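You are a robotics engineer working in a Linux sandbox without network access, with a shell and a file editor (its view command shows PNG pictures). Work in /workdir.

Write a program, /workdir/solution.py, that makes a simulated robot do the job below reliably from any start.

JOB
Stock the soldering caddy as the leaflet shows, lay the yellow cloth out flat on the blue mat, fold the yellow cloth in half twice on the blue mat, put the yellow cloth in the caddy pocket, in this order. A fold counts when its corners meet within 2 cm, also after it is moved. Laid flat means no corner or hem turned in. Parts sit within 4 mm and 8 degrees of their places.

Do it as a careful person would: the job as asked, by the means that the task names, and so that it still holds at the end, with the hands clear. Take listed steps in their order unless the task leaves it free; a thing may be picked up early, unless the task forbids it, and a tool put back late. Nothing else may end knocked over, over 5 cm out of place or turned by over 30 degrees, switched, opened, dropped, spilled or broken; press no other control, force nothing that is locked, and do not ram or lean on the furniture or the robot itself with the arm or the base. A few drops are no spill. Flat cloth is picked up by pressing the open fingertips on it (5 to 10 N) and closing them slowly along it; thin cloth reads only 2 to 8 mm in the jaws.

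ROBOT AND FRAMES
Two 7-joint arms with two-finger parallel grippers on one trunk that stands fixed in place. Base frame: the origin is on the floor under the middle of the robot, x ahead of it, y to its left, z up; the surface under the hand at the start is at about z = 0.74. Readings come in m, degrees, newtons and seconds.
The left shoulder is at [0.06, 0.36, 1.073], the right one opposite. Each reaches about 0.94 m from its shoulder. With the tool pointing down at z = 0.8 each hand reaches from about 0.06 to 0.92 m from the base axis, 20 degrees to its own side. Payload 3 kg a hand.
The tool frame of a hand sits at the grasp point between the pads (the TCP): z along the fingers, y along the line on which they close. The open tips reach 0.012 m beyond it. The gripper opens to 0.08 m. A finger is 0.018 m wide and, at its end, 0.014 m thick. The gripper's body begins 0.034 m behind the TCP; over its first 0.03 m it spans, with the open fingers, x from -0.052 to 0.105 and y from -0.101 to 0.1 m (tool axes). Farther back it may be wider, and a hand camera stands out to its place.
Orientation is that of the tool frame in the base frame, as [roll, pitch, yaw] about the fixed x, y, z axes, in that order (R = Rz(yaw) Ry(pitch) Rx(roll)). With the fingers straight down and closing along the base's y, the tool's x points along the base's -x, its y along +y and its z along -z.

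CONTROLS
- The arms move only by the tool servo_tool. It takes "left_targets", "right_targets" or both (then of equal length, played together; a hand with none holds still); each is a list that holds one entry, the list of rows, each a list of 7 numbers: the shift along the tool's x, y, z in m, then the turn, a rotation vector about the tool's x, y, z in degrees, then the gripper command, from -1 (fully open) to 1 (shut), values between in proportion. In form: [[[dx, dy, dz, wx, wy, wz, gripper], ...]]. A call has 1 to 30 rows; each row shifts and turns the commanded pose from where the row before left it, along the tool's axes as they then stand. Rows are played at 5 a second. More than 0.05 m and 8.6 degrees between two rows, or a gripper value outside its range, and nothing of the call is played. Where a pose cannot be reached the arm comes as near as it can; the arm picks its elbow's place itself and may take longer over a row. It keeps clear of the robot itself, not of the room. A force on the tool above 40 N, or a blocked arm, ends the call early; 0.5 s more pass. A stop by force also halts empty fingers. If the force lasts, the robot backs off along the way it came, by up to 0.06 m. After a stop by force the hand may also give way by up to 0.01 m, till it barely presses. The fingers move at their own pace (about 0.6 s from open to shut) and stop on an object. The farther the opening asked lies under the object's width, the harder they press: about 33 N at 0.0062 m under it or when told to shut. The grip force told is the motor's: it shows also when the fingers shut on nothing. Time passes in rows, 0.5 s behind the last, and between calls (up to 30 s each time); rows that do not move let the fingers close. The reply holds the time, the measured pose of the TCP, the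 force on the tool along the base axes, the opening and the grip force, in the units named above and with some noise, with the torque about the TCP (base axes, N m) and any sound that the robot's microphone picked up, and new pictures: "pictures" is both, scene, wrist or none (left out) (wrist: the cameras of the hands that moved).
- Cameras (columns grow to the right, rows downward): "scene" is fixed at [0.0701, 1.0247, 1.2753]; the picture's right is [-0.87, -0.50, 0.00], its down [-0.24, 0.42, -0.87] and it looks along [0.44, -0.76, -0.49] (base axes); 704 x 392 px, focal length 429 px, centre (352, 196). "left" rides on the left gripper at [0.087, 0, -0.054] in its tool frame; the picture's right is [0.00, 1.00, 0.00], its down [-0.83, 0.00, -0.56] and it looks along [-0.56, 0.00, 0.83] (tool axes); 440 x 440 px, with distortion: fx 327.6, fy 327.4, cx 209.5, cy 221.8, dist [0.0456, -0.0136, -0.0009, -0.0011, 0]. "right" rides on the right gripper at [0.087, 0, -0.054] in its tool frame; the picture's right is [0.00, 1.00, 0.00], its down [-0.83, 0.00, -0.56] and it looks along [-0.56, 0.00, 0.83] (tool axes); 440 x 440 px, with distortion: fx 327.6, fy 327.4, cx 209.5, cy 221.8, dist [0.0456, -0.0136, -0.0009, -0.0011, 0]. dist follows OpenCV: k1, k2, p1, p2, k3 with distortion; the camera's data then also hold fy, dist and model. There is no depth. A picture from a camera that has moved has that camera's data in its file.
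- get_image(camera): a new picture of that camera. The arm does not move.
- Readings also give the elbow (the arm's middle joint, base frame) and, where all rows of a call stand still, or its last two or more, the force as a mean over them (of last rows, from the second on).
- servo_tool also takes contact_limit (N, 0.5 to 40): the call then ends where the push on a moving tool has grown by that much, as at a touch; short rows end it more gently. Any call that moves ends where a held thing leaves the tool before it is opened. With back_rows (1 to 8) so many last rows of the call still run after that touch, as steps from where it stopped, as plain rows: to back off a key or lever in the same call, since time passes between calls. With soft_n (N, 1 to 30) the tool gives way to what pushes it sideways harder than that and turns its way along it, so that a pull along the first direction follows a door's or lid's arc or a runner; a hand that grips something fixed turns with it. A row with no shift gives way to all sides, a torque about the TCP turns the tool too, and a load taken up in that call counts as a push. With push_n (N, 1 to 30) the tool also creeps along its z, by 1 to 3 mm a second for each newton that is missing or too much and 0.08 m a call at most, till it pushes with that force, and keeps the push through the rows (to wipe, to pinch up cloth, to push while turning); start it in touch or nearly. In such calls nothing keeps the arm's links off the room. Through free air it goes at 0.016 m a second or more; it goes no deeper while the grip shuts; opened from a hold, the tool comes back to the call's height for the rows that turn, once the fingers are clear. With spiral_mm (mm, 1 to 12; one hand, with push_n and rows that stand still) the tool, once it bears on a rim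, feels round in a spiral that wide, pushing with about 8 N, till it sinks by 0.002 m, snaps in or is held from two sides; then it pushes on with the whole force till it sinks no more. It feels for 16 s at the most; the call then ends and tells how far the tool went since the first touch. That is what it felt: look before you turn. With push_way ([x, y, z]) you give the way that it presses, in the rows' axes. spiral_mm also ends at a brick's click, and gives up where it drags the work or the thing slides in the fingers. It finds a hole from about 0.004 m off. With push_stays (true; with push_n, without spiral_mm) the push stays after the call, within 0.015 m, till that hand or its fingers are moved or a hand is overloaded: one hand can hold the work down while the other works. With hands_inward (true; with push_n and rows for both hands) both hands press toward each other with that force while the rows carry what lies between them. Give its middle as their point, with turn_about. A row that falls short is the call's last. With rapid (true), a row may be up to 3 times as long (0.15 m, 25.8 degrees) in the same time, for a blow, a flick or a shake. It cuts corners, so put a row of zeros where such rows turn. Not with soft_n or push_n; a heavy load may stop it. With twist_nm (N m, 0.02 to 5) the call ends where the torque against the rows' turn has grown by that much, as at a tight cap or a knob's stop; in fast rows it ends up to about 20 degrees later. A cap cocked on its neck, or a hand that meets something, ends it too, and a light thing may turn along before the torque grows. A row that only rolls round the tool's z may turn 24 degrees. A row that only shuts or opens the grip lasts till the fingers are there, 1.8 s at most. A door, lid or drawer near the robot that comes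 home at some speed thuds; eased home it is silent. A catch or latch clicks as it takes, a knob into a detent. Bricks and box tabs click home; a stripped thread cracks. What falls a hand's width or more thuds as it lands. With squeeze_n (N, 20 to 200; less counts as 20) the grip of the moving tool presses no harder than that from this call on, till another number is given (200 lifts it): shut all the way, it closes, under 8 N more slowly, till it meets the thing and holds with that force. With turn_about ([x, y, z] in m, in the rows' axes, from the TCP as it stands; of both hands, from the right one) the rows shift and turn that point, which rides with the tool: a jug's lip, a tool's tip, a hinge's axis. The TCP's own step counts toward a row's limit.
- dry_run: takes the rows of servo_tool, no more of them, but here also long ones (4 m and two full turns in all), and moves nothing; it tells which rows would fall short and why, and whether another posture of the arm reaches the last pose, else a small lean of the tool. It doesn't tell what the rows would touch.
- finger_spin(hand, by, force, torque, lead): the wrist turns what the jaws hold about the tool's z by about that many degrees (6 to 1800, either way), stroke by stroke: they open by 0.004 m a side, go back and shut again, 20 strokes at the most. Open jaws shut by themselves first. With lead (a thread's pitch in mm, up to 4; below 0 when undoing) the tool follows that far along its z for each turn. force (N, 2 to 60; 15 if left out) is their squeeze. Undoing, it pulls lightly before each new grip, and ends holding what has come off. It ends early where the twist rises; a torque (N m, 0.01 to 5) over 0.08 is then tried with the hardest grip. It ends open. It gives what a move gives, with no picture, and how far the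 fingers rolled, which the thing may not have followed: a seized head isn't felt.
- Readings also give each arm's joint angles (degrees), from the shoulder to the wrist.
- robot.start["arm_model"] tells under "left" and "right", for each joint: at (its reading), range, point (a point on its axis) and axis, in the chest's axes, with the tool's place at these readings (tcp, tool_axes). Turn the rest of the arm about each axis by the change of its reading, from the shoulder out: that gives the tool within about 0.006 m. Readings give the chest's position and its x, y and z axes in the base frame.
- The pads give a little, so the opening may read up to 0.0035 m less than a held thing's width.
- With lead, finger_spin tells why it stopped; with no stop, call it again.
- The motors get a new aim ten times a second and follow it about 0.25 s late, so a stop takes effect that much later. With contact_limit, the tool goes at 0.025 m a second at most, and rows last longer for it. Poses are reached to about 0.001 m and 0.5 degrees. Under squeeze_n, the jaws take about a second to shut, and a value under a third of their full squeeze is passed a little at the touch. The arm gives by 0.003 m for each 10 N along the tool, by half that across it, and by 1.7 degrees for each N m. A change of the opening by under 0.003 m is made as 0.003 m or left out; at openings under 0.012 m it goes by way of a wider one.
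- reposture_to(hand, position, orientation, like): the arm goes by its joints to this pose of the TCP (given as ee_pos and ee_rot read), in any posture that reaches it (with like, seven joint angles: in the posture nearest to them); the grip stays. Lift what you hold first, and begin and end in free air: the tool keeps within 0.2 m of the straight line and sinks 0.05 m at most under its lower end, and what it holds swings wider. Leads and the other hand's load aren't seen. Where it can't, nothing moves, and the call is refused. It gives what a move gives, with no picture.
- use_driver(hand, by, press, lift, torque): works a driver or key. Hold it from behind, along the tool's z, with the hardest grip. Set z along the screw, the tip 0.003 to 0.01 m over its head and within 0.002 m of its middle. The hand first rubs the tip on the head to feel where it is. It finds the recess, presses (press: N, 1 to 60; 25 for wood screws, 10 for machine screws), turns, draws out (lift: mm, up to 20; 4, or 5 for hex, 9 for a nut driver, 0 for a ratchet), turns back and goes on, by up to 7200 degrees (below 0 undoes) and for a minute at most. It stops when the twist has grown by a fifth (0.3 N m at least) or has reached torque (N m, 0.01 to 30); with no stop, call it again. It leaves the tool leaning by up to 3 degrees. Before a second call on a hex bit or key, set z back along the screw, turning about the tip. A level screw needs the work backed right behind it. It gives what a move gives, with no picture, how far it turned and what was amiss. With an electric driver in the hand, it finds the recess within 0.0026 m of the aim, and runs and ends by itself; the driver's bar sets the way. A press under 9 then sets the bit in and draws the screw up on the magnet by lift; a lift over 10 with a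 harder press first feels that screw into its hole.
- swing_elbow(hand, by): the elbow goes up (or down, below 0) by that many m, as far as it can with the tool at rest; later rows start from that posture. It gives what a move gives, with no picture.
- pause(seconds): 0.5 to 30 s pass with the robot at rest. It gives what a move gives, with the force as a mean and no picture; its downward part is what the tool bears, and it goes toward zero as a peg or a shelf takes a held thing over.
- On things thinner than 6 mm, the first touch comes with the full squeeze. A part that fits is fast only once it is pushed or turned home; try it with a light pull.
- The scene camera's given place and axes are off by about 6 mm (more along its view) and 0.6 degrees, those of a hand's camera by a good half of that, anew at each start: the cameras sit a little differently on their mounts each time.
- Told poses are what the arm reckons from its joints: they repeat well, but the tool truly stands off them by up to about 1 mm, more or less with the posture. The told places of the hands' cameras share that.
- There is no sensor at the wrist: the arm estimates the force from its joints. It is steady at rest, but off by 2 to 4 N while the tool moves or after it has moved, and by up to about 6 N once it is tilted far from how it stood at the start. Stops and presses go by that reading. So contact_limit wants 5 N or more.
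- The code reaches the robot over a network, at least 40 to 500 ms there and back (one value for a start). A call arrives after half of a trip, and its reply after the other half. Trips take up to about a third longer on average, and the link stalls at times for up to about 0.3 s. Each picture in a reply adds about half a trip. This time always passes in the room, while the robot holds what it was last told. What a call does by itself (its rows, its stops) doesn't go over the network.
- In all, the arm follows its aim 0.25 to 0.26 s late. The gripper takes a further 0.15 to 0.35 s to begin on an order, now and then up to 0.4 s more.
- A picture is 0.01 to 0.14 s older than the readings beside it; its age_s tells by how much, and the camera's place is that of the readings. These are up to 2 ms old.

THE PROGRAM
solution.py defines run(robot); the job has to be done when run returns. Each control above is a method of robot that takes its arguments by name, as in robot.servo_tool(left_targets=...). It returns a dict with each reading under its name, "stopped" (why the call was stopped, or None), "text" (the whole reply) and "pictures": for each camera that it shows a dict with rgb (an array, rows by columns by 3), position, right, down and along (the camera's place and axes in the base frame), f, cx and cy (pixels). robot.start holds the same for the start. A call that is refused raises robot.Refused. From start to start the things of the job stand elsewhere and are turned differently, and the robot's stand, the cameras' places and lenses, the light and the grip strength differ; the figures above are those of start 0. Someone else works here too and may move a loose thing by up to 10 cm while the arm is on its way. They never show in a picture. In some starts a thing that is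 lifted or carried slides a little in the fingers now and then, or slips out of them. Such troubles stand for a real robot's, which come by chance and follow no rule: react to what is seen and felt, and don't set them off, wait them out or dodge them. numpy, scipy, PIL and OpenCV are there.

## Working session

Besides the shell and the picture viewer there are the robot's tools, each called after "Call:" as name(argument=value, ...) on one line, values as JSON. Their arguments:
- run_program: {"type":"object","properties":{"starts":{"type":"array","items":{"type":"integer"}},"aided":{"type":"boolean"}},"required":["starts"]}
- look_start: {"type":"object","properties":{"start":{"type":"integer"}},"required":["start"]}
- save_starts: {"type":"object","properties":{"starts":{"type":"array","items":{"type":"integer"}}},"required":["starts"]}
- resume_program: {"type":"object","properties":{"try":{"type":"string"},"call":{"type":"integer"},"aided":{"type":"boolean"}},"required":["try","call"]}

Start 0 reads:
t: 0.0
left_ee_pos: [0.6007, 0.2994, 0.9952]
left_ee_rot: [-180.0, 0.0, -179.8]
left_ft_force: [0.1, -0.1, 0.2]
left_ft_torque: [0.01, 0.0, -0.01]
left_grip_width: 0.08
left_gripper_force: 0.0
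left_joint angles: [4.3, 4.4, 2.1, 124.9, -0.2, 50.7, 6.7]
left_elbow: [0.166, 0.349, 1.3822]
right_ee_pos: [0.5632, -0.1222, 1.0625]
right_ee_rot: [180.0, 0.0, 180.0]
right_ft_force: [0.1, -0.2, -0.3]
right_ft_torque: [0.08, 0.03, 0.03]
right_grip_width: 0.08
right_gripper_force: 0.0
right_joint angles: [21.0, 2.0, 4.3, 117.4, -0.2, 60.6, 25.5]
right_elbow: [0.145, -0.3212, 1.386]
chest position: [-0.0001, 0.0001, 1.0729]
chest axes: [[1.0, 0.0004, 0.0], [-0.0004, 1.0, 0.0], [0.0, 0.0, 1.0]]
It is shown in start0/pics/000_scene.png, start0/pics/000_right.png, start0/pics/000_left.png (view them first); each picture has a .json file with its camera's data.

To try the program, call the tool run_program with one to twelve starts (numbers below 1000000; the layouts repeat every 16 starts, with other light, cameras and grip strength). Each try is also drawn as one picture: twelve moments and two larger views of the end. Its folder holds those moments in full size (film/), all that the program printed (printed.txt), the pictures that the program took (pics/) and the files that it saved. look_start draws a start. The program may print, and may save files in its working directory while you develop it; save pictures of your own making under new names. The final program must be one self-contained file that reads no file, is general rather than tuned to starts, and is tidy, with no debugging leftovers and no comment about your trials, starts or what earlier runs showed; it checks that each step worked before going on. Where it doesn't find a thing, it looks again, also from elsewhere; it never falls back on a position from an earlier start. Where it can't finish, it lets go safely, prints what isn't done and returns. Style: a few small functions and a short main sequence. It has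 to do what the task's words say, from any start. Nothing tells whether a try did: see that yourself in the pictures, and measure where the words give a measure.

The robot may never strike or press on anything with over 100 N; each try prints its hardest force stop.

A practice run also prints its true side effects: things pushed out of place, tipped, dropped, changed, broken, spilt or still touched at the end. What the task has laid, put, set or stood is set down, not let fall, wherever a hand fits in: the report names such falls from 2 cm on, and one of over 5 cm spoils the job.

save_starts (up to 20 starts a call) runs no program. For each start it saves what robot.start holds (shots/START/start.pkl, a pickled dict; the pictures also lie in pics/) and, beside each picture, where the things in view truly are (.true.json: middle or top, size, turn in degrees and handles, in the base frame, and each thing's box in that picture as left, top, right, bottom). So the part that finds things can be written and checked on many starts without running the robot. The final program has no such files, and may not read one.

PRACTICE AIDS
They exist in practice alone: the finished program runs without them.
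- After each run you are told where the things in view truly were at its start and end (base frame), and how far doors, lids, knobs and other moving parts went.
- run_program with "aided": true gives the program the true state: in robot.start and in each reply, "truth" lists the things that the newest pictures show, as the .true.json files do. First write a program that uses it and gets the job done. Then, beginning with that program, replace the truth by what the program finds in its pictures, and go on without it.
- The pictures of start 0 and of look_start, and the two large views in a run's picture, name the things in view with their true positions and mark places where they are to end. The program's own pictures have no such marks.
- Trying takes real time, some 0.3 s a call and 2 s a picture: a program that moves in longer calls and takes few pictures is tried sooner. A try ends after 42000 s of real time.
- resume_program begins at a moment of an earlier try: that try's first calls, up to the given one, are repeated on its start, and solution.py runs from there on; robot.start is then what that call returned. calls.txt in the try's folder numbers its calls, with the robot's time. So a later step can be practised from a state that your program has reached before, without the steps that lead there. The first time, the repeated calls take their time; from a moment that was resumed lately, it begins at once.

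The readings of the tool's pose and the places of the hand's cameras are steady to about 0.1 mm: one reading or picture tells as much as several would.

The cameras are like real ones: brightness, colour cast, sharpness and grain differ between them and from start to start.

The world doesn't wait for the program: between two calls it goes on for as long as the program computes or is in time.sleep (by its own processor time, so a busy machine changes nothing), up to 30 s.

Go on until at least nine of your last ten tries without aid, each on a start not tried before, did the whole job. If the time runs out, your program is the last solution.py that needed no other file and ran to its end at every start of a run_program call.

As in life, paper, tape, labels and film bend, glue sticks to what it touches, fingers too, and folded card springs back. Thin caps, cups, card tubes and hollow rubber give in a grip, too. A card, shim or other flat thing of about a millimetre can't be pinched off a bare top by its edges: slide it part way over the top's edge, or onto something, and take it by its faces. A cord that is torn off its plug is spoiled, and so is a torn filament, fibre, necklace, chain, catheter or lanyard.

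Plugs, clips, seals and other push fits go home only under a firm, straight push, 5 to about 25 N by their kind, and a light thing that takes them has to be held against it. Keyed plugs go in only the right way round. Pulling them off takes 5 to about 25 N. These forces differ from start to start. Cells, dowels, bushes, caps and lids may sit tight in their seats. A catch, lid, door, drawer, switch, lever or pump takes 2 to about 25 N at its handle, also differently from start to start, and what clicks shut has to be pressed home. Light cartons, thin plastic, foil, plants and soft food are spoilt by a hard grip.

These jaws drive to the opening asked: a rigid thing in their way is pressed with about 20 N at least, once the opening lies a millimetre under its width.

```bash
cd /workdir; ls -laR . | head -50; nproc; free -g; python3 -c "import cv2, scipy, numpy; print(cv2.__version__, scipy.__version__, numpy.__version__)"
```

```text
.:
total 16
drwxr-xr-x  4 agent agent 4096 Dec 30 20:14 .
drwxr-xr-x 22 root  root  4096 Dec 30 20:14 ..
drwxr-xr-x  2 agent agent 4096 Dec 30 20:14 pics
drwxr-xr-x  3 agent agent 4096 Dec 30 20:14 start0

./pics:
total 8
drwxr-xr-x 2 agent agent 4096 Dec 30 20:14 .
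drwxr-xr-x 4 agent agent 4096 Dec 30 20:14 ..

./start0:
total 12
drwxr-xr-x 3 agent agent 4096 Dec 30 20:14 .
drwxr-xr-x 4 agent agent 4096 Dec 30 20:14 ..
drwxr-xr-x 2 agent agent 4096 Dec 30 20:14 pics

./start0/pics:
total 988
drwxr-xr-x 2 agent agent   4096 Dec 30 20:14 .
drwxr-xr-x 3 agent agent   4096 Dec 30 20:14 ..
-rw-r--r-- 1 agent agent    270 Jan  1  1970 000_left.json
-rw-r--r-- 1 agent agent 247454 Jan  1  1970 000_left.png
-rw-r--r-- 1 agent agent    278 Jan  1  1970 000_right.json
-rw-r--r-- 1 agent agent 283442 Jan  1  1970 000_right.png
-rw-r--r-- 1 agent agent    199 Jan  1  1970 000_scene.json
-rw-r--r-- 1 agent agent 452414 Jan  1  1970 000_scene.png
2
               total        used        free      shared  buff/cache   available
Mem:               3           0           3           0           0           3
Swap:              0           0           0
4.12.0 1.16.1 2.3.5
```

View /workdir/start0/pics/000_scene.png

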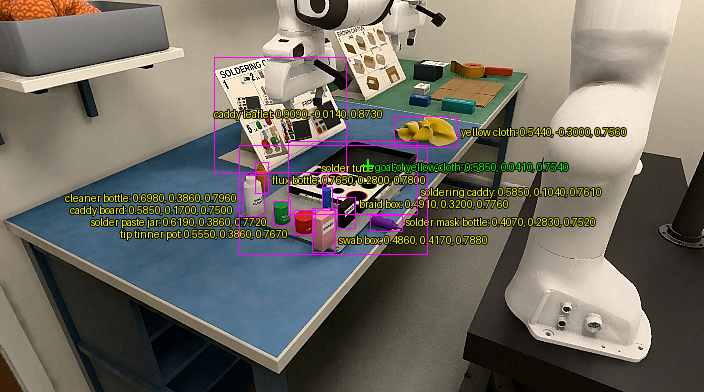

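View /workdir/start0/pics/000_right.png

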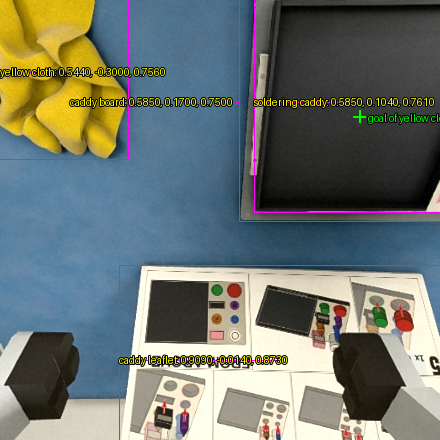

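View /workdir/start0/pics/000_left.png

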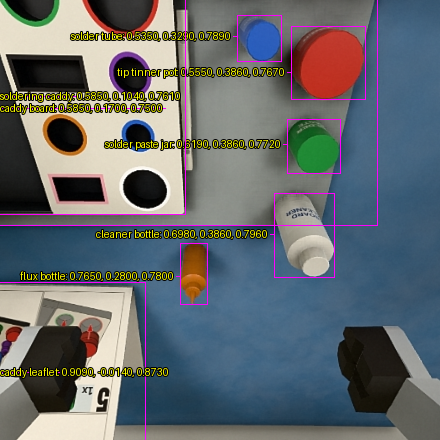

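Call:
save_starts(starts=[0,1,2,3,4,5,6,7,8,9,10,11,12,13,14,15])

```text
shots/0: start.pkl, pics/000_scene.true.json, pics/000_right.true.json, pics/000_left.true.json
shots/1: start.pkl, pics/000_scene.true.json, pics/000_right.true.json, pics/000_left.true.json
shots/2: start.pkl, pics/000_scene.true.json, pics/000_right.true.json, pics/000_left.true.json
shots/3: start.pkl, pics/000_scene.true.json, pics/000_right.true.json, pics/000_left.true.json
shots/4: start.pkl, pics/000_scene.true.json, pics/000_right.true.json, pics/000_left.true.json
shots/5: start.pkl, pics/000_scene.true.json, pics/000_right.true.json, pics/000_left.true.json
shots/6: start.pkl, pics/000_scene.true.json, pics/000_right.true.json, pics/000_left.true.json
shots/7: start.pkl, pics/000_scene.true.json, pics/000_right.true.json, pics/000_left.true.json
shots/8: start.pkl, pics/000_scene.true.json, pics/000_right.true.json, pics/000_left.true.json
shots/9: start.pkl, pics/000_scene.true.json, pics/000_right.true.json, pics/000_left.true.json
shots/10: start.pkl, pics/000_scene.true.json, pics/000_right.true.json, pics/000_left.true.json
shots/11: start.pkl, pics/000_scene.true.json, pics/000_right.true.json, pics/000_left.true.json
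shots/12: start.pkl, pics/000_scene.true.json, pics/000_right.true.json, pics/000_left.true.json
shots/13: start.pkl, pics/000_scene.true.json, pics/000_right.true.json, pics/000_left.true.json
shots/14: start.pkl, pics/000_scene.true.json, pics/000_right.true.json, pics/000_left.true.json
shots/15: start.pkl, pics/000_scene.true.json, pics/000_right.true.json, pics/000_left.true.json
```

```bash
cd /workdir; cat start0/pics/*.json; ls -R shots | head -40
```

```text
{"position": [0.5135, 0.2995, 1.0485], "right": [-0.0042, 1.0, 0.0], "down": [0.827, 0.0034, 0.5622], "along": [0.5621, 0.0023, -0.827], "f": 327.6, "cx": 209.5, "cy": 221.8, "fy": 327.4, "dist": [0.0456, -0.0136, -0.0009, -0.0011, 0], "model": "radial", "age_s": 0.051}{"position": [0.4764, -0.1227, 1.1163], "right": [-0.0002, 1.0, -0.0002], "down": [0.8267, 0.0003, 0.5628], "along": [0.5628, -0.0001, -0.8267], "f": 327.6, "cx": 209.5, "cy": 221.8, "fy": 327.4, "dist": [0.0456, -0.0136, -0.0009, -0.0011, 0], "model": "radial", "age_s": 0.033}{"position": [0.0701, 1.0247, 1.2753], "right": [-0.8664, -0.4993, 0.0], "down": [-0.2431, 0.4219, -0.8734], "along": [0.4361, -0.7568, -0.4869], "f": 428.6, "cx": 352.0, "cy": 196.0, "age_s": 0.121}shots:
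0
1
10
11
12
13
14
15
2
3
4
5
6
7
8
9

shots/0:
pics
start.pkl

shots/0/pics:
000_left.json
000_left.png
000_left.true.json
000_right.json
000_right.png
000_right.true.json
000_scene.json
000_scene.png
000_scene.true.json

shots/1:
pics
start.pkl

shots/1/pics:
000_left.json
000_left.png
```

```bash
cd /workdir; cat shots/0/pics/000_scene.true.json; echo; python3 -c "
import pickle
s=pickle.load(open('shots/0/start.pkl','rb'))
for k,v in s.items():
    if k=='pictures':
        for c,p in v.items(): print(c,{a:(b if a!='rgb' else b.shape) for a,b in p.items()})
    else: print(k,repr(v))
"
```

```text
{"time_s": 0.0, "things": [{"name": "cleaner bottle", "centre": [0.698, 0.386, 0.796], "size": [0.04, 0.04, 0.092], "yaw": -94.0, "tilt": 0, "foot_top_z": [0.75, 0.842], "box": [243, 175, 264, 216]}, {"name": "flux bottle", "centre": [0.765, 0.28, 0.78], "size": [0.028, 0.028, 0.081], "yaw": 42.0, "tilt": 0, "foot_top_z": [0.74, 0.821], "box": [255, 162, 268, 193]}, {"name": "solder paste jar", "centre": [0.619, 0.386, 0.772], "size": [0.034, 0.034, 0.044], "yaw": -90.0, "tilt": 0, "foot_top_z": [0.75, 0.794], "box": [273, 201, 290, 225]}, {"name": "solder tube", "centre": [0.535, 0.329, 0.789], "size": [0.02, 0.02, 0.078], "yaw": -87.0, "tilt": 0, "foot_top_z": [0.75, 0.828], "box": [322, 187, 332, 210]}, {"name": "tip tinner pot", "centre": [0.555, 0.386, 0.767], "size": [0.045, 0.045, 0.035], "yaw": -90.0, "tilt": 0, "foot_top_z": [0.75, 0.785], "box": [294, 210, 315, 234]}, {"name": "solder mask bottle", "centre": [0.407, 0.283, 0.752], "size": [0.024, 0.024, 0.072], "yaw": 90.0, "tilt": 90, "foot_top_z": [0.735, 0.768], "box": [370, 215, 402, 231]}, {"name": "swab box", "centre": [0.486, 0.417, 0.788], "size": [0.042, 0.024, 0.076], "yaw": 84.0, "tilt": 0, "foot_top_z":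 [0.75, 0.826], "box": [312, 208, 335, 252]}, {"name": "braid box", "centre": [0.491, 0.32, 0.776], "size": [0.048, 0.018, 0.052], "yaw": -90.0, "tilt": 0, "foot_top_z": [0.75, 0.802], "box": [337, 197, 355, 228]}, {"name": "yellow cloth", "centre": [0.544, -0.3, 0.756], "corners": [[0.467, -0.223, 0.741], [0.486, -0.403, 0.749], [0.624, -0.31, 0.746], [0.612, -0.225, 0.764]], "top_z": 0.791, "own_corners": [[0.636, -0.247, 0.742], [0.602, -0.327, 0.741], [0.504, -0.332, 0.741], [0.467, -0.223, 0.741]], "lies_open": 0.32, "box": [394, 116, 457, 147]}, {"name": "blue mat", "top": [0.795, 0.095, 0.74], "size": [1.181, 0.79], "yaw": 90.0}, {"name": "caddy pocket", "top": [0.585, 0.041, 0.754], "size": [0.2, 0.202], "yaw": -90.0}, {"name": "soldering caddy", "centre": [0.585, 0.104, 0.761], "size": [0.336, 0.212, 0.022], "yaw": -90.0, "tilt": 0, "foot_top_z": [0.75, 0.772], "box": [288, 141, 417, 214]}, {"name": "caddy board", "centre": [0.585, 0.17, 0.75], "size": [0.5, 0.27, 0.02], "yaw": -90.0, "tilt": 0, "foot_top_z": [0.74, 0.76], "box": [239, 145, 427, 254]}, {"name": "caddy leaflet", "centre": [0.909, -0.014, 0.873], "size": [0.42, 0.193, 0.265], "yaw": -92.0, "tilt": 0, "foot_top_z": [0.74, 1.005], "box": [214, 57, 346, 172]}]}
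stopped None
text 't: 0.0\nleft_ee_pos: [0.6007, 0.2994, 0.9952]\nleft_ee_rot: [-180.0, 0.0, -179.8]\nleft_ft_force: [0.1, -0.1, 0.2]\nleft_ft_torque: [0.01, 0.0, -0.01]\nleft_grip_width: 0.08\nleft_gripper_force: 0.0\nleft_joint angles: [4.3, 4.4, 2.1, 124.9, -0.2, 50.7, 6.7]\nleft_elbow: [0.166, 0.349, 1.3822]\nright_ee_pos: [0.5632, -0.1222, 1.0625]\nright_ee_rot: [180.0, 0.0, 180.0]\nright_ft_force: [0.1, -0.2, -0.3]\nright_ft_torque: [0.08, 0.03, 0.03]\nright_grip_width: 0.08\nright_gripper_force: 0.0\nright_joint angles: [21.0, 2.0, 4.3, 117.4, -0.2, 60.6, 25.5]\nright_elbow: [0.145, -0.3212, 1.386]\nchest position: [-0.0001, 0.0001, 1.0729]\nchest axes: [[1.0, 0.0004, 0.0], [-0.0004, 1.0, 0.0], [0.0, 0.0, 1.0]]'
t 0.0
left_ee_pos [0.6007, 0.2994, 0.9952]
left_ee_rot [-180.0, 0.0, -179.8]
left_ft_force [0.1, -0.1, 0.2]
left_ft_torque [0.01, 0.0, -0.01]
left_grip_width 0.08
left_gripper_force 0.0
left_joint angles [4.3, 4.4, 2.1, 124.9, -0.2, 50.7, 6.7]
left_elbow [0.166, 0.349, 1.3822]
right_ee_pos [0.5632, -0.1222, 1.0625]
right_ee_rot [180.0, 0.0, 180.0]
right_ft_force [0.1, -0.2, -0.3]
right_ft_torque [0.08, 0.03, 0.03]
right_grip_width 0.08
right_gripper_force 0.0
right_joint angles [21.0, 2.0, 4.3, 117.4, -0.2, 60.6, 25.5]
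right_elbow [0.145, -0.3212, 1.386]
chest position [-0.0001, 0.0001, 1.0729]
chest axes [[1.0, 0.0004, 0.0], [-0.0004, 1.0, 0.0], [0.0, 0.0, 1.0]]
scene {'position': array([0.0701, 1.0247, 1.2753]), 'right': array([-0.8664, -0.4993,  0.    ]), 'down': array([-0.2431,  0.4219, -0.8734]), 'along': array([ 0.4361, -0.7568, -0.4869]), 'f': 428.6, 'cx': 352.0, 'cy': 196.0, 'age_s': 0.121, 'rgb': (392, 704, 3)}
right {'position': array([ 0.4764, -0.1227,  1.1163]), 'right': array([-2.e-04,  1.e+00, -2.e-04]), 'down': array([8.267e-01, 3.000e-04, 5.628e-01]), 'along': array([ 5.628e-01, -1.000e-04, -8.267e-01]), 'f': 327.6, 'cx': 209.5, 'cy': 221.8, 'fy': 327.4, 'dist': array([ 0.0456, -0.0136, -0.0009, -0.0011,  0.    ]), 'model': 'radial', 'age_s': 0.033, 'rgb': (440, 440, 3)}
left {'position': array([0.5135, 0.2995, 1.0485]), 'right': array([-0.0042,  1.    ,  0.    ]), 'down': array([0.827 , 0.0034, 0.5622]), 'along': array([ 0.5621,  0.0023, -0.827 ]), 'f': 327.6, 'cx': 209.5, 'cy': 221.8, 'fy': 327.4, 'dist': array([ 0.0456, -0.0136, -0.0009, -0.0011,  0.    ]), 'model': 'radial', 'age_s': 0.051, 'rgb': (440, 440, 3)}
arm_model {'left': {'at': [4.35, 4.44, 2.1, 124.86, -0.21, 50.7, 6.71], 'range': [[-164.0, 164.0], [-99.0, 99.0], [-164.0, 164.0], [6.0, 174.0], [-164.0, 164.0], [-33.0, 179.0], [-209.0, 119.0]], 'point': [[0.06, 0.36, 0.0], [0.06, 0.36, 0.0], [0.0844, 0.3581, 0.3151], [0.1661, 0.3489, 0.3087], [0.5133, 0.3092, 0.1293], [0.5133, 0.3092, 0.1293], [0.6007, 0.2991, 0.0223]], 'axis': [[0.0, 0.0, -1.0], [0.0758, 0.9971, 0.0], [-0.0772, 0.0059, -0.997], [0.1121, 0.9937, -0.0028], [-0.7687, 0.0886, 0.6334], [0.1144, 0.9934, -0.0001], [0.0001, 0.0, 1.0]], 'slides': [False, False, False, False, False, False, False], 'tcp': [0.6007, 0.2991, -0.0777], 'tool_axes': [[-1.0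, -0.0024, 0.0001], [-0.0024, 1.0, 0.0], [-0.0001, 0.0, -1.0]]}, 'right': {'at': [21.05, 2.0, 4.29, 117.39, -0.19, 60.6, 25.49], 'range': [[-164.0, 164.0], [-99.0, 99.0], [-164.0, 164.0], [6.0, 174.0], [-164.0, 164.0], [-33.0, 179.0], [-209.0, 119.0]], 'point': [[0.06, -0.36, 0.0], [0.06, -0.36, 0.0], [0.0703, -0.356, 0.3158], [0.1448, -0.3208, 0.3129], [0.4837, -0.16, 0.1964], [0.4837, -0.16, 0.1964], [0.5632, -0.1223, 0.0894]], 'axis': [[0.0, 0.0, 1.0], [-0.3591, 0.9333, 0.0], [0.0325, 0.0125, 0.9994], [-0.4278, 0.9039, 0.0026], [0.787, 0.3739, -0.4906], [-0.4293, 0.9032, -0.0002], [0.0003, -0.0001, -1.0]], 'slides': [False, False, False, False, False, False, False], 'tcp': [0.5632, -0.1223, -0.0106], 'tool_axes': [[-1.0, 0.0012, -0.0003], [0.0012, 1.0, -0.0001], [0.0003, -0.0001, -1.0]]}}
```

```bash
cd /workdir; mkdir -p v; python3 -c "
import cv2,numpy as np
ims=[cv2.imread(f'shots/{i}/pics/000_scene.png') for i in range(16)]
print([i.shape for i in ims])
for k in range(2):
  cv2.imwrite(f'v/scenes{k}.png',np.vstack([np.hstack(ims[k*8+r*2:k*8+r*2+2]) for r in range(4)]))
"
```

```text
[(392, 704, 3), (392, 704, 3), (392, 704, 3), (392, 704, 3), (392, 704, 3), (392, 704, 3), (392, 704, 3), (392, 704, 3), (392, 704, 3), (392, 704, 3), (392, 704, 3), (392, 704, 3), (392, 704, 3), (392, 704, 3), (392, 704, 3), (392, 704, 3)]
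```

View /workdir/v/scenes0.png

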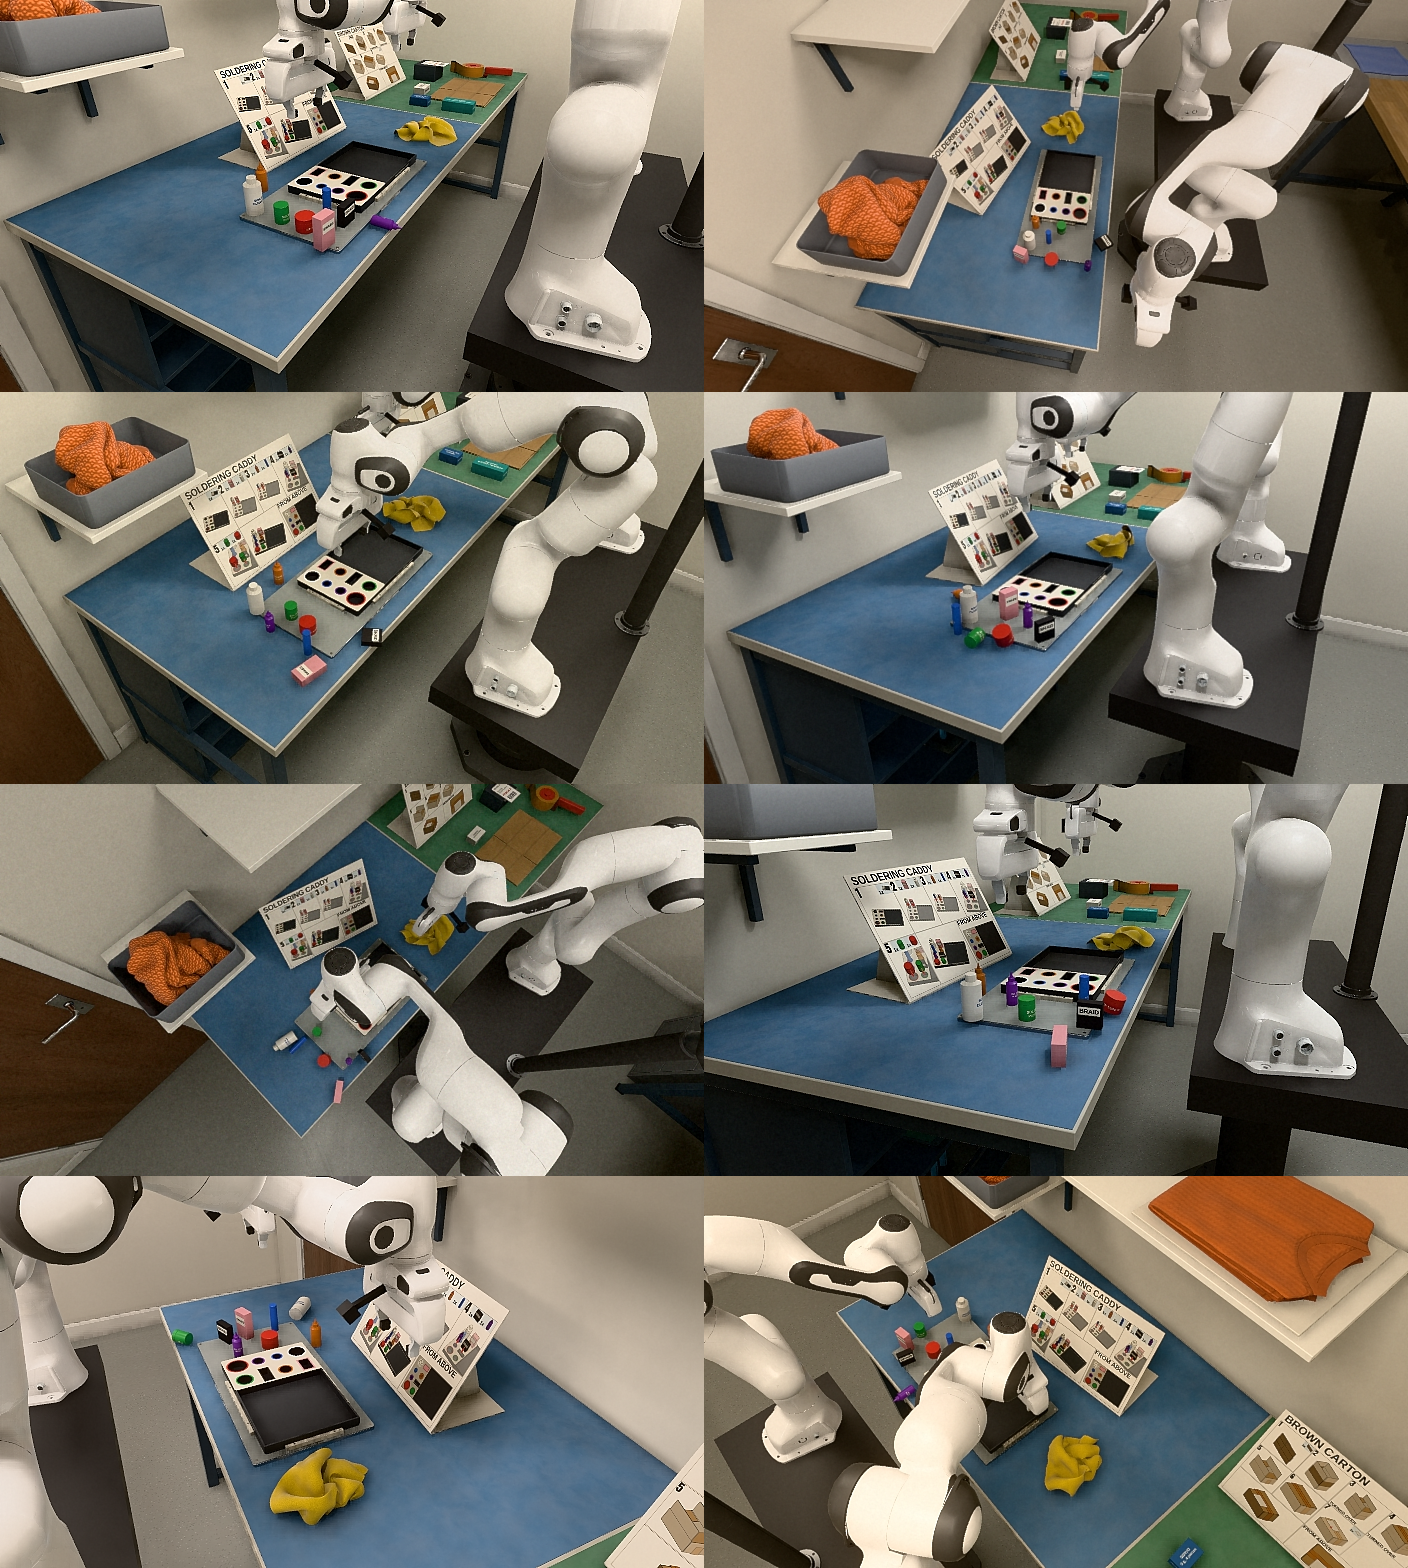

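View /workdir/v/scenes1.png

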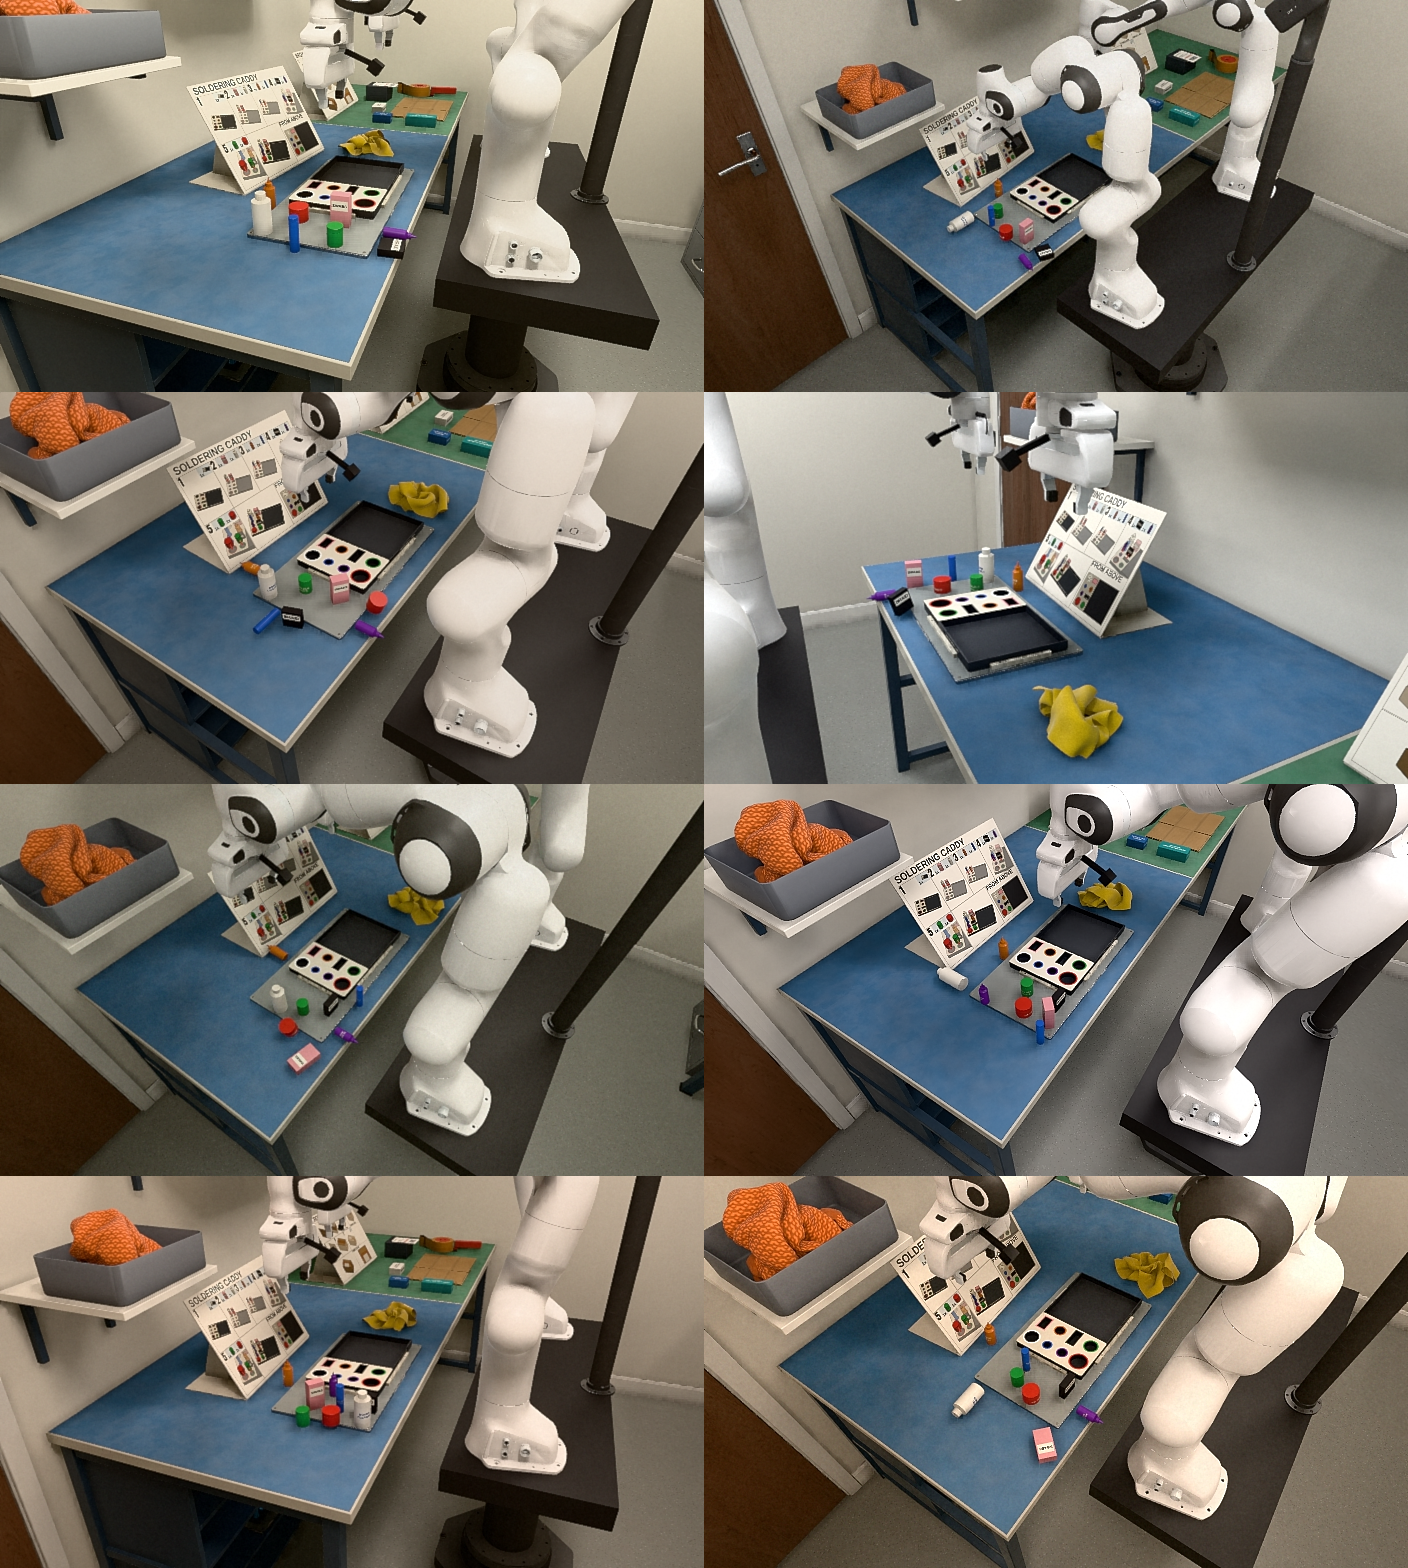

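```bash
cd /workdir; python3 -c "
import json,pickle
for i in range(16):
    d={}
    for c in ['scene','left','right']:
        for t in json.load(open(f'shots/{i}/pics/000_{c}.true.json'))['things']: d[t['name']]=t
    s=pickle.load(open(f'shots/{i}/start.pkl','rb'))
    print('---',i,s['left_ee_pos'],s['right_ee_pos'],s['scene']['position'])
    for n,t in d.items():
        if n=='yellow cloth': print(' ',n,t['centre'],t['top_z'],t['lies_open'])
        else: print(' ',n,t.get('centre',t.get('top')),t['size'],t['yaw'],t.get('tilt',''))
" | head -130
```

```text
Traceback (most recent call last):
  File "<string>", line 8, in <module>
    print('---',i,s['left_ee_pos'],s['right_ee_pos'],s['scene']['position'])
                                                     ~^^^^^^^^^
KeyError: 'scene'
```

```bash
cd /workdir; python3 -c "
import json,pickle
D=[]
for i in range(16):
    d={}
    for c in ['scene','left','right']:
        for t in json.load(open(f'shots/{i}/pics/000_{c}.true.json'))['things']: d[t['name']]=t
    s=pickle.load(open(f'shots/{i}/start.pkl','rb'))
    print('---',i,s['left_ee_pos'],s['left_ee_rot'],s['right_ee_pos'],s['pictures']['scene']['position'],s['chest position'], s['pictures']['left']['f'])
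    D.append(d)
names=sorted({n for d in D for n in d})
for n in names:
    print(n, D[0].get(n,{}).get('size'))
    for i,d in enumerate(D):
        t=d.get(n)
        if not t: continue
        if n=='yellow cloth': print('  ',i,t['centre'],t['top_z'],t['lies_open'])
        else: print('  ',i,*t.get('centre',t.get('top')),t['yaw'],t.get('tilt',''), t['size'] if t['size']!=D[0].get(n,{}).get('size') else '')
"
```

```text
--- 0 [0.6007, 0.2994, 0.9952] [-180.0, 0.0, -179.8] [0.5632, -0.1222, 1.0625] [0.0701 1.0247 1.2753] [-0.0001, 0.0001, 1.0729] 327.6
--- 1 [0.2789, 0.7183, 1.0167] [-180.0, 0.0, -180.0] [0.526, -0.0286, 1.0033] [0.4314 0.9772 1.8108] [0.0002, 0.0001, 1.073] 327.6
--- 2 [0.4362, 0.4409, 1.0211] [-180.0, 0.0, -180.0] [0.6693, 0.0037, 1.0076] [-0.1435  1.2233  1.7866] [-0.0001, 0.0002, 1.0731] 327.6
--- 3 [0.466, 0.2384, 1.0328] [180.0, 0.1, 180.0] [0.5592, -0.1746, 1.0684] [-0.1488  1.3338  1.4145] [-0.0, 0.0, 1.0731] 327.6
--- 4 [0.4335, 0.324, 1.0932] [180.0, 0.0, 180.0] [0.4049, -0.065, 1.073] [0.2396 0.4883 2.0353] [0.0001, -0.0001, 1.0731] 327.6
--- 5 [0.5159, 0.3627, 0.9931] [180.0, 0.0, 180.0] [0.5234, -0.1384, 1.0279] [0.1457 1.2264 1.1561] [-0.0001, -0.0002, 1.073] 327.6
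--- 6 [0.5658, 0.2823, 1.0487] [-180.0, 0.0, -180.0] [0.6506, -0.231, 1.0346] [ 0.2434 -0.8918  1.4961] [-0.0001, 0.0, 1.073] 327.6
--- 7 [0.4543, 0.3167, 1.0112] [-180.0, 0.0, -179.9] [0.4781, -0.0815, 1.0088] [ 0.1072 -0.6553  2.1703] [0.0001, -0.0001, 1.073] 327.6
--- 8 [0.4289, 0.3155, 1.0194] [-180.0, 0.0, -180.0] [0.4087, -0.0363, 1.0976] [0.0973 1.1897 1.2134] [0.0, -0.0, 1.073] 327.6
--- 9 [0.5706, 0.328, 0.9902] [-180.0, 0.0, -180.0] [0.6173, -0.1854, 1.0551] [-0.5342  1.2495  1.9636] [-0.0, -0.0, 1.073] 327.6
--- 10 [0.5333, 0.1827, 0.9913] [179.9, -0.1, -180.0] [0.5436, -0.2362, 1.0398] [-0.0321  0.9084  1.5585] [-0.0, 0.0001, 1.073] 327.6
--- 11 [0.5846, 0.3687, 1.0702] [-180.0, 0.0, 180.0] [0.5541, -0.1537, 1.0945] [ 0.1685 -0.8813  1.2701] [-0.0001, -0.0, 1.0731] 327.6
--- 12 [0.5878, 0.3194, 1.0941] [-180.0, 0.0, 180.0] [0.646, -0.1041, 1.0561] [-0.0124  0.8108  1.6352] [0.0001, -0.0001, 1.073] 327.6
--- 13 [0.4765, 0.2211, 1.0463] [180.0, -0.1, -179.9] [0.6392, -0.1673, 1.0053] [0.0783 0.8961 1.572 ] [0.0, 0.0001, 1.073] 327.6
--- 14 [0.5357, 0.4007, 1.0971] [-180.0, -0.2, -180.0] [0.6725, -0.1615, 1.0683] [0.0037 1.4313 1.5006] [0.0, 0.0001, 1.0731] 327.6
--- 15 [0.5444, 0.3561, 1.0917] [180.0, 0.0, -180.0] [0.582, -0.1681, 1.0099] [0.0135 0.8284 1.6754] [-0.0001, 0.0, 1.0731] 327.6
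blue mat [1.181, 0.79]
   0 0.795 0.095 0.74 90.0  
   1 0.745 0.195 0.74 90.0  
   2 0.745 0.245 0.74 90.0  
   3 0.695 0.095 0.74 90.0  
   4 0.645 0.145 0.74 90.0  
   5 0.695 0.095 0.74 90.0  
   6 0.745 0.045 0.74 90.0  
   7 0.695 0.095 0.74 90.0  
   8 0.645 0.145 0.74 90.0  
   9 0.695 0.095 0.74 90.0  
   10 0.695 0.045 0.74 90.0  
   11 0.745 0.145 0.74 90.0  
   12 0.695 0.095 0.74 90.0  
   13 0.745 0.095 0.74 90.0  
   14 0.695 0.095 0.74 90.0  
   15 0.645 0.095 0.74 90.0  
braid box [0.048, 0.018, 0.052]
   0 0.491 0.32 0.776 -90.0 0 
   1 0.36 0.431 0.749 -52.0 90 
   2 0.359 0.456 0.749 122.0 90 
   3 0.372 0.38 0.776 -116.0 0 
   4 0.28 0.377 0.772 175.0 16 
   5 0.356 0.384 0.776 -178.0 0 
   6 0.476 0.35 0.776 -70.0 0 
   7 0.37 0.355 0.776 -12.0 0 
   8 0.262 0.426 0.749 95.0 90 
   9 0.311 0.388 0.749 65.0 90 
   10 0.471 0.389 0.766 -160.0 0 
   11 0.38 0.337 0.772 28.0 15 
   12 0.391 0.32 0.776 -90.0 0 
   13 0.441 0.32 0.776 -90.0 0 
   14 0.384 0.342 0.776 -2.0 0 
   15 0.341 0.32 0.776 -90.0 0 
caddy board [0.5, 0.27, 0.02]
   0 0.585 0.17 0.75 -90.0 0 
   1 0.535 0.27 0.75 -90.0 0 
   2 0.535 0.32 0.75 -90.0 0 
   3 0.485 0.17 0.75 -90.0 0 
   4 0.435 0.22 0.75 -90.0 0 
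   5 0.485 0.17 0.75 -90.0 0 
   6 0.535 0.12 0.75 -90.0 0 
   7 0.485 0.17 0.75 -90.0 0 
   8 0.435 0.22 0.75 -90.0 0 
   9 0.485 0.17 0.75 -90.0 0 
   10 0.485 0.12 0.75 -90.0 0 
   11 0.535 0.22 0.75 -90.0 0 
   12 0.485 0.17 0.75 -90.0 0 
   13 0.535 0.17 0.75 -90.0 0 
   14 0.485 0.17 0.75 -90.0 0 
   15 0.435 0.17 0.75 -90.0 0 
caddy leaflet [0.42, 0.193, 0.265]
   0 0.909 -0.014 0.873 -92.0 0 
   1 0.871 0.162 0.873 -104.0 0 
   2 0.862 0.332 0.873 -91.0 0 
   3 0.793 -0.002 0.873 -83.0 0 
   5 0.821 0.151 0.873 -98.0 0 
   6 0.87 0.01 0.873 -92.0 0 
   7 0.812 0.01 0.873 -83.0 0 
   8 0.751 0.06 0.873 -98.0 0 
   9 0.805 0.22 0.873 -83.0 0 
   10 0.807 0.129 0.873 -93.0 0 
   11 0.837 0.224 0.873 -91.0 0 
   12 0.8 0.062 0.873 -90.0 0 
   13 0.871 0.167 0.873 -91.0 0 
   14 0.809 0.184 0.873 -88.0 0 
   15 0.758 0.181 0.873 -86.0 0 
caddy pocket [0.2, 0.202]
   0 0.585 0.041 0.754 -90.0  
   1 0.535 0.141 0.754 -90.0  
   2 0.535 0.191 0.754 -90.0  
   3 0.485 0.041 0.754 -90.0  
   4 0.435 0.091 0.754 -90.0  
   5 0.485 0.041 0.754 -90.0  
   6 0.535 -0.009 0.754 -90.0  
   7 0.485 0.041 0.754 -90.0  
   8 0.435 0.091 0.754 -90.0  
   9 0.485 0.041 0.754 -90.0  
   10 0.485 -0.009 0.754 -90.0  
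   11 0.535 0.091 0.754 -90.0  
   12 0.485 0.041 0.754 -90.0  
   13 0.535 0.041 0.754 -90.0  
   14 0.485 0.041 0.754 -90.0  
   15 0.435 0.041 0.754 -90.0  
cleaner bottle [0.04, 0.04, 0.092]
   0 0.698 0.386 0.796 -94.0 0 
   1 0.62 0.485 0.796 93.0 0 
   2 0.662 0.561 0.796 57.0 0 
   3 0.581 0.386 0.796 -90.0 0 
   4 0.535 0.547 0.76 -11.0 90 
   5 0.585 0.415 0.796 -73.0 0 
   6 0.717 0.423 0.76 -42.0 90 
   7 0.609 0.383 0.796 0.0 0 
   8 0.539 0.45 0.796 8.0 0 
   9 0.607 0.485 0.76 -1.0 90 
   10 0.579 0.349 0.796 -91.0 0 
   11 0.631 0.436 0.796 -90.0 0 
   12 0.518 0.394 0.796 91.0 0 
   13 0.745 0.404 0.76 88.0 90 
   14 0.376 0.403 0.796 -142.0 0 
   15 0.528 0.49 0.76 -178.0 90 
flux bottle [0.028, 0.028, 0.081]
   0 0.765 0.28 0.78 42.0 0 
   1 0.615 0.404 0.79 -68.0 0 
   2 0.697 0.436 0.78 -138.0 0 
   3 0.676 0.287 0.754 89.0 90 
   4 0.585 0.339 0.78 -31.0 0 
   5 0.634 0.287 0.78 59.0 0 
   6 0.688 0.24 0.78 131.0 0 
   7 0.635 0.264 0.78 -74.0 0 
   8 0.589 0.323 0.78 11.0 0 
   9 0.635 0.283 0.78 -162.0 0 
   10 0.681 0.302 0.754 -89.0 90 
   11 0.69 0.359 0.78 -88.0 0 
   12 0.674 0.235 0.76 77.0 81 
   13 0.685 0.239 0.78 94.0 0 
   14 0.642 0.275 0.78 120.0 0 
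   15 0.613 0.294 0.78 -179.0 0 
solder mask bottle [0.024, 0.024, 0.072]
   0 0.407 0.283 0.752 90.0 90 
   1 0.408 0.534 0.776 127.0 0 
   2 0.591 0.586 0.776 178.0 0 
   3 0.436 0.347 0.786 -58.0 0 
   4 0.308 0.431 0.786 -23.0 0 
   5 0.54 0.324 0.786 -116.0 0 
   6 0.484 0.261 0.786 -13.0 0 
   7 0.296 0.262 0.752 92.0 90 
   8 0.256 0.371 0.752 -89.0 90 
   9 0.315 0.461 0.752 -105.0 90 
   10 0.303 0.314 0.752 -90.0 90 
   11 0.352 0.442 0.752 -89.0 90 
   12 0.303 0.367 0.752 90.0 90 
   13 0.614 0.414 0.786 162.0 0 
   14 0.494 0.3 0.786 -26.0 0 
   15 0.252 0.348 0.752 90.0 90 
solder paste jar [0.034, 0.034, 0.044]
   0 0.619 0.386 0.772 -90.0 0 
   1 0.519 0.408 0.772 -145.0 0 
   2 0.571 0.524 0.772 -102.0 0 
   3 0.514 0.46 0.757 4.0 90 
   4 0.469 0.436 0.772 -90.0 0 
   5 0.483 0.384 0.772 -107.0 0 
   6 0.372 0.405 0.757 -141.0 89 
   7 0.462 0.419 0.772 -36.0 0 
   8 0.375 0.45 0.772 70.0 0 
   9 0.546 0.367 0.772 -179.0 0 
   10 0.512 0.286 0.772 -163.0 0 
   11 0.58 0.371 0.772 -48.0 0 
   12 0.454 0.368 0.772 30.0 0 
   13 0.537 0.326 0.772 -156.0 0 
   14 0.519 0.438 0.762 63.0 0 
   15 0.462 0.368 0.772 -2.0 0 
solder tube [0.02, 0.02, 0.078]
   0 0.535 0.329 0.789 -87.0 0 
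   1 0.556 0.461 0.789 -54.0 0 
   2 0.462 0.589 0.779 14.0 0 
   3 0.579 0.439 0.779 136.0 0 
   4 0.492 0.521 0.75 180.0 90 
   5 0.386 0.319 0.789 -96.0 0 
   6 0.61 0.346 0.789 146.0 0 
   7 0.504 0.303 0.789 1.0 0 
   8 0.449 0.485 0.779 -25.0 0 
   9 0.528 0.412 0.789 -64.0 0 
   10 0.526 0.421 0.75 0.0 90 
   11 0.55 0.483 0.779 134.0 0 
   12 0.339 0.251 0.779 -178.0 0 
   13 0.42 0.435 0.779 99.0 0 
   14 0.448 0.368 0.789 -150.0 0 
   15 0.469 0.32 0.789 -90.0 0 
soldering caddy [0.336, 0.212, 0.022]
   0 0.585 0.104 0.761 -90.0 0 
   1 0.535 0.204 0.761 -90.0 0 
   2 0.535 0.254 0.761 -90.0 0 
   3 0.485 0.104 0.761 -90.0 0 
   4 0.435 0.154 0.761 -90.0 0 
   5 0.485 0.104 0.761 -90.0 0 
   6 0.535 0.054 0.761 -90.0 0 
   7 0.485 0.104 0.761 -90.0 0 
   8 0.435 0.154 0.761 -90.0 0 
   9 0.485 0.104 0.761 -90.0 0 
   10 0.485 0.054 0.761 -90.0 0 
   11 0.535 0.154 0.761 -90.0 0 
   12 0.485 0.104 0.761 -90.0 0 
   13 0.535 0.104 0.761 -90.0 0 
   14 0.485 0.104 0.761 -90.0 0 
   15 0.435 0.104 0.761 -90.0 0 
swab box [0.042, 0.024, 0.076]
   0 0.486 0.417 0.788 84.0 0 
   1 0.638 0.538 0.778 165.0 0 
   2 0.417 0.637 0.752 169.0 90 
   3 0.502 0.327 0.788 70.0 0 
   4 0.26 0.533 0.761 -48.0 90 
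   5 0.38 0.496 0.761 19.0 90 
   6 0.529 0.35 0.788 -70.0 0 
   7 0.401 0.405 0.788 99.0 0 
   8 0.391 0.367 0.788 5.0 0 
   9 0.391 0.386 0.788 -90.0 0 
   10 0.42 0.268 0.788 -129.0 0 
   11 0.447 0.486 0.778 -11.0 0 
   12 0.357 0.486 0.752 -13.0 90 
   13 0.432 0.38 0.788 -47.0 0 
   14 0.516 0.369 0.788 -131.0 0 
   15 0.3 0.476 0.752 47.0 90 
tip tinner pot [0.045, 0.045, 0.035]
   0 0.555 0.386 0.767 -90.0 0 
   1 0.533 0.529 0.765 -121.0 27 
   2 0.505 0.536 0.767 -90.0 0 
   3 0.454 0.431 0.764 -66.0 22 
   4 0.376 0.491 0.762 155.0 15 
   5 0.334 0.278 0.763 -179.0 18 
   6 0.572 0.274 0.767 154.0 0 
   7 0.452 0.328 0.767 -155.0 0 
   8 0.49 0.373 0.767 -20.0 0 
   9 0.453 0.418 0.767 157.0 0 
   10 0.332 0.237 0.763 77.0 17 
   11 0.501 0.413 0.767 -70.0 0 
   12 0.448 0.439 0.763 -122.0 16 
   13 0.505 0.386 0.767 -90.0 0 
   14 0.452 0.418 0.767 3.0 0 
   15 0.405 0.386 0.767 -90.0 0 
yellow cloth None
   0 [0.544, -0.3, 0.756] 0.791 0.32
   1 [0.592, -0.141, 0.757] 0.795 0.28
   2 [0.565, -0.078, 0.758] 0.793 0.29
   3 [0.447, -0.254, 0.762] 0.817 0.22
   4 [0.441, -0.191, 0.756] 0.79 0.32
   5 [0.423, -0.243, 0.759] 0.798 0.27
   6 [0.498, -0.24, 0.76] 0.798 0.24
   7 [0.539, -0.231, 0.759] 0.8 0.25
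   8 [0.496, -0.202, 0.757] 0.802 0.25
   9 [0.54, -0.257, 0.757] 0.788 0.26
   10 [0.463, -0.244, 0.758] 0.791 0.28
   11 [0.539, -0.233, 0.762] 0.815 0.2
   12 [0.419, -0.247, 0.758] 0.794 0.29
   13 [0.567, -0.191, 0.759] 0.797 0.27
   14 [0.504, -0.246, 0.759] 0.794 0.25
   15 [0.385, -0.214, 0.756] 0.792 0.31
```

```bash
cd /workdir; cat > solution.py <<'EOF'
import numpy as np, cv2, time, os, pickle
from scipy.spatial.transform import Rotation as Rot

def rot(e): return Rot.from_euler('xyz', e, degrees=True)
DOWN = rot([180,0,180])
class B:
    def __init__(s, robot):
        s.r=robot; s.last=robot.start; s.g={'left':-1,'right':-1}
    def pose(s,h): return np.array(s.last[h+'_ee_pos']), rot(s.last[h+'_ee_rot'])
    def go(s,h,p,R,pic='none',**kw):
        p0,R0=s.pose(h); p=np.array(p,float)
        rv=(R0.inv()*R).as_rotvec()
        n=int(max(1,np.ceil(np.linalg.norm(p-p0)/.04),np.ceil(np.degrees(np.linalg.norm(rv))/8)))
        rows=[];Rc=R0
        for i in range(n):
            d=Rc.inv().apply((p-p0)/n)
            rows.append([*d,*np.degrees(rv/n),s.g[h]]); Rc=Rc*Rot.from_rotvec(rv/n)
        rows=[[float(x) for x in r] for r in rows]
        s.last=s.r.servo_tool(**{h+'_targets':[rows]},pictures=pic,**kw)
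        print(h,p,s.last[h+'_ee_pos'],s.last[h+'_ee_rot'],s.last['stopped'],s.last['t'])
        return s.last
def run(robot):
    print(os.getcwd(), os.listdir('.'), dir(robot))
    b=B(robot)
    r=b.go('right',[.68,-.01,1.0],rot([0,-20,0])*DOWN,'wrist')
    print(r['text'])
    for y in (-.12,0,.1):
        for z in (.88,.96):
            b.go('right',[.74+(z-.88)*.5,y,z],rot([0,-25,0])*DOWN,'wrist')
    b.go('right',[.56,-.2,1.05],DOWN,'wrist')
    b.go('left',[.56,.2,.95],rot([0,34,0])*DOWN,'wrist')
    b.go('left',[.56,.2,.87],rot([0,34,0])*DOWN,'wrist')
    b.go('left',[.56,.3,1.1],rot([0,34,0])*DOWN,'wrist')
    b.go('right',[.5,-.3,1.1],rot([0,34,0])*DOWN,'both')
    print(robot.dry_run(left_targets=[[[0,0.5,0,0,0,0,-1]]]))
    print(os.path.exists('/workdir/shots'))
EOF
```

```text
(no output)
```

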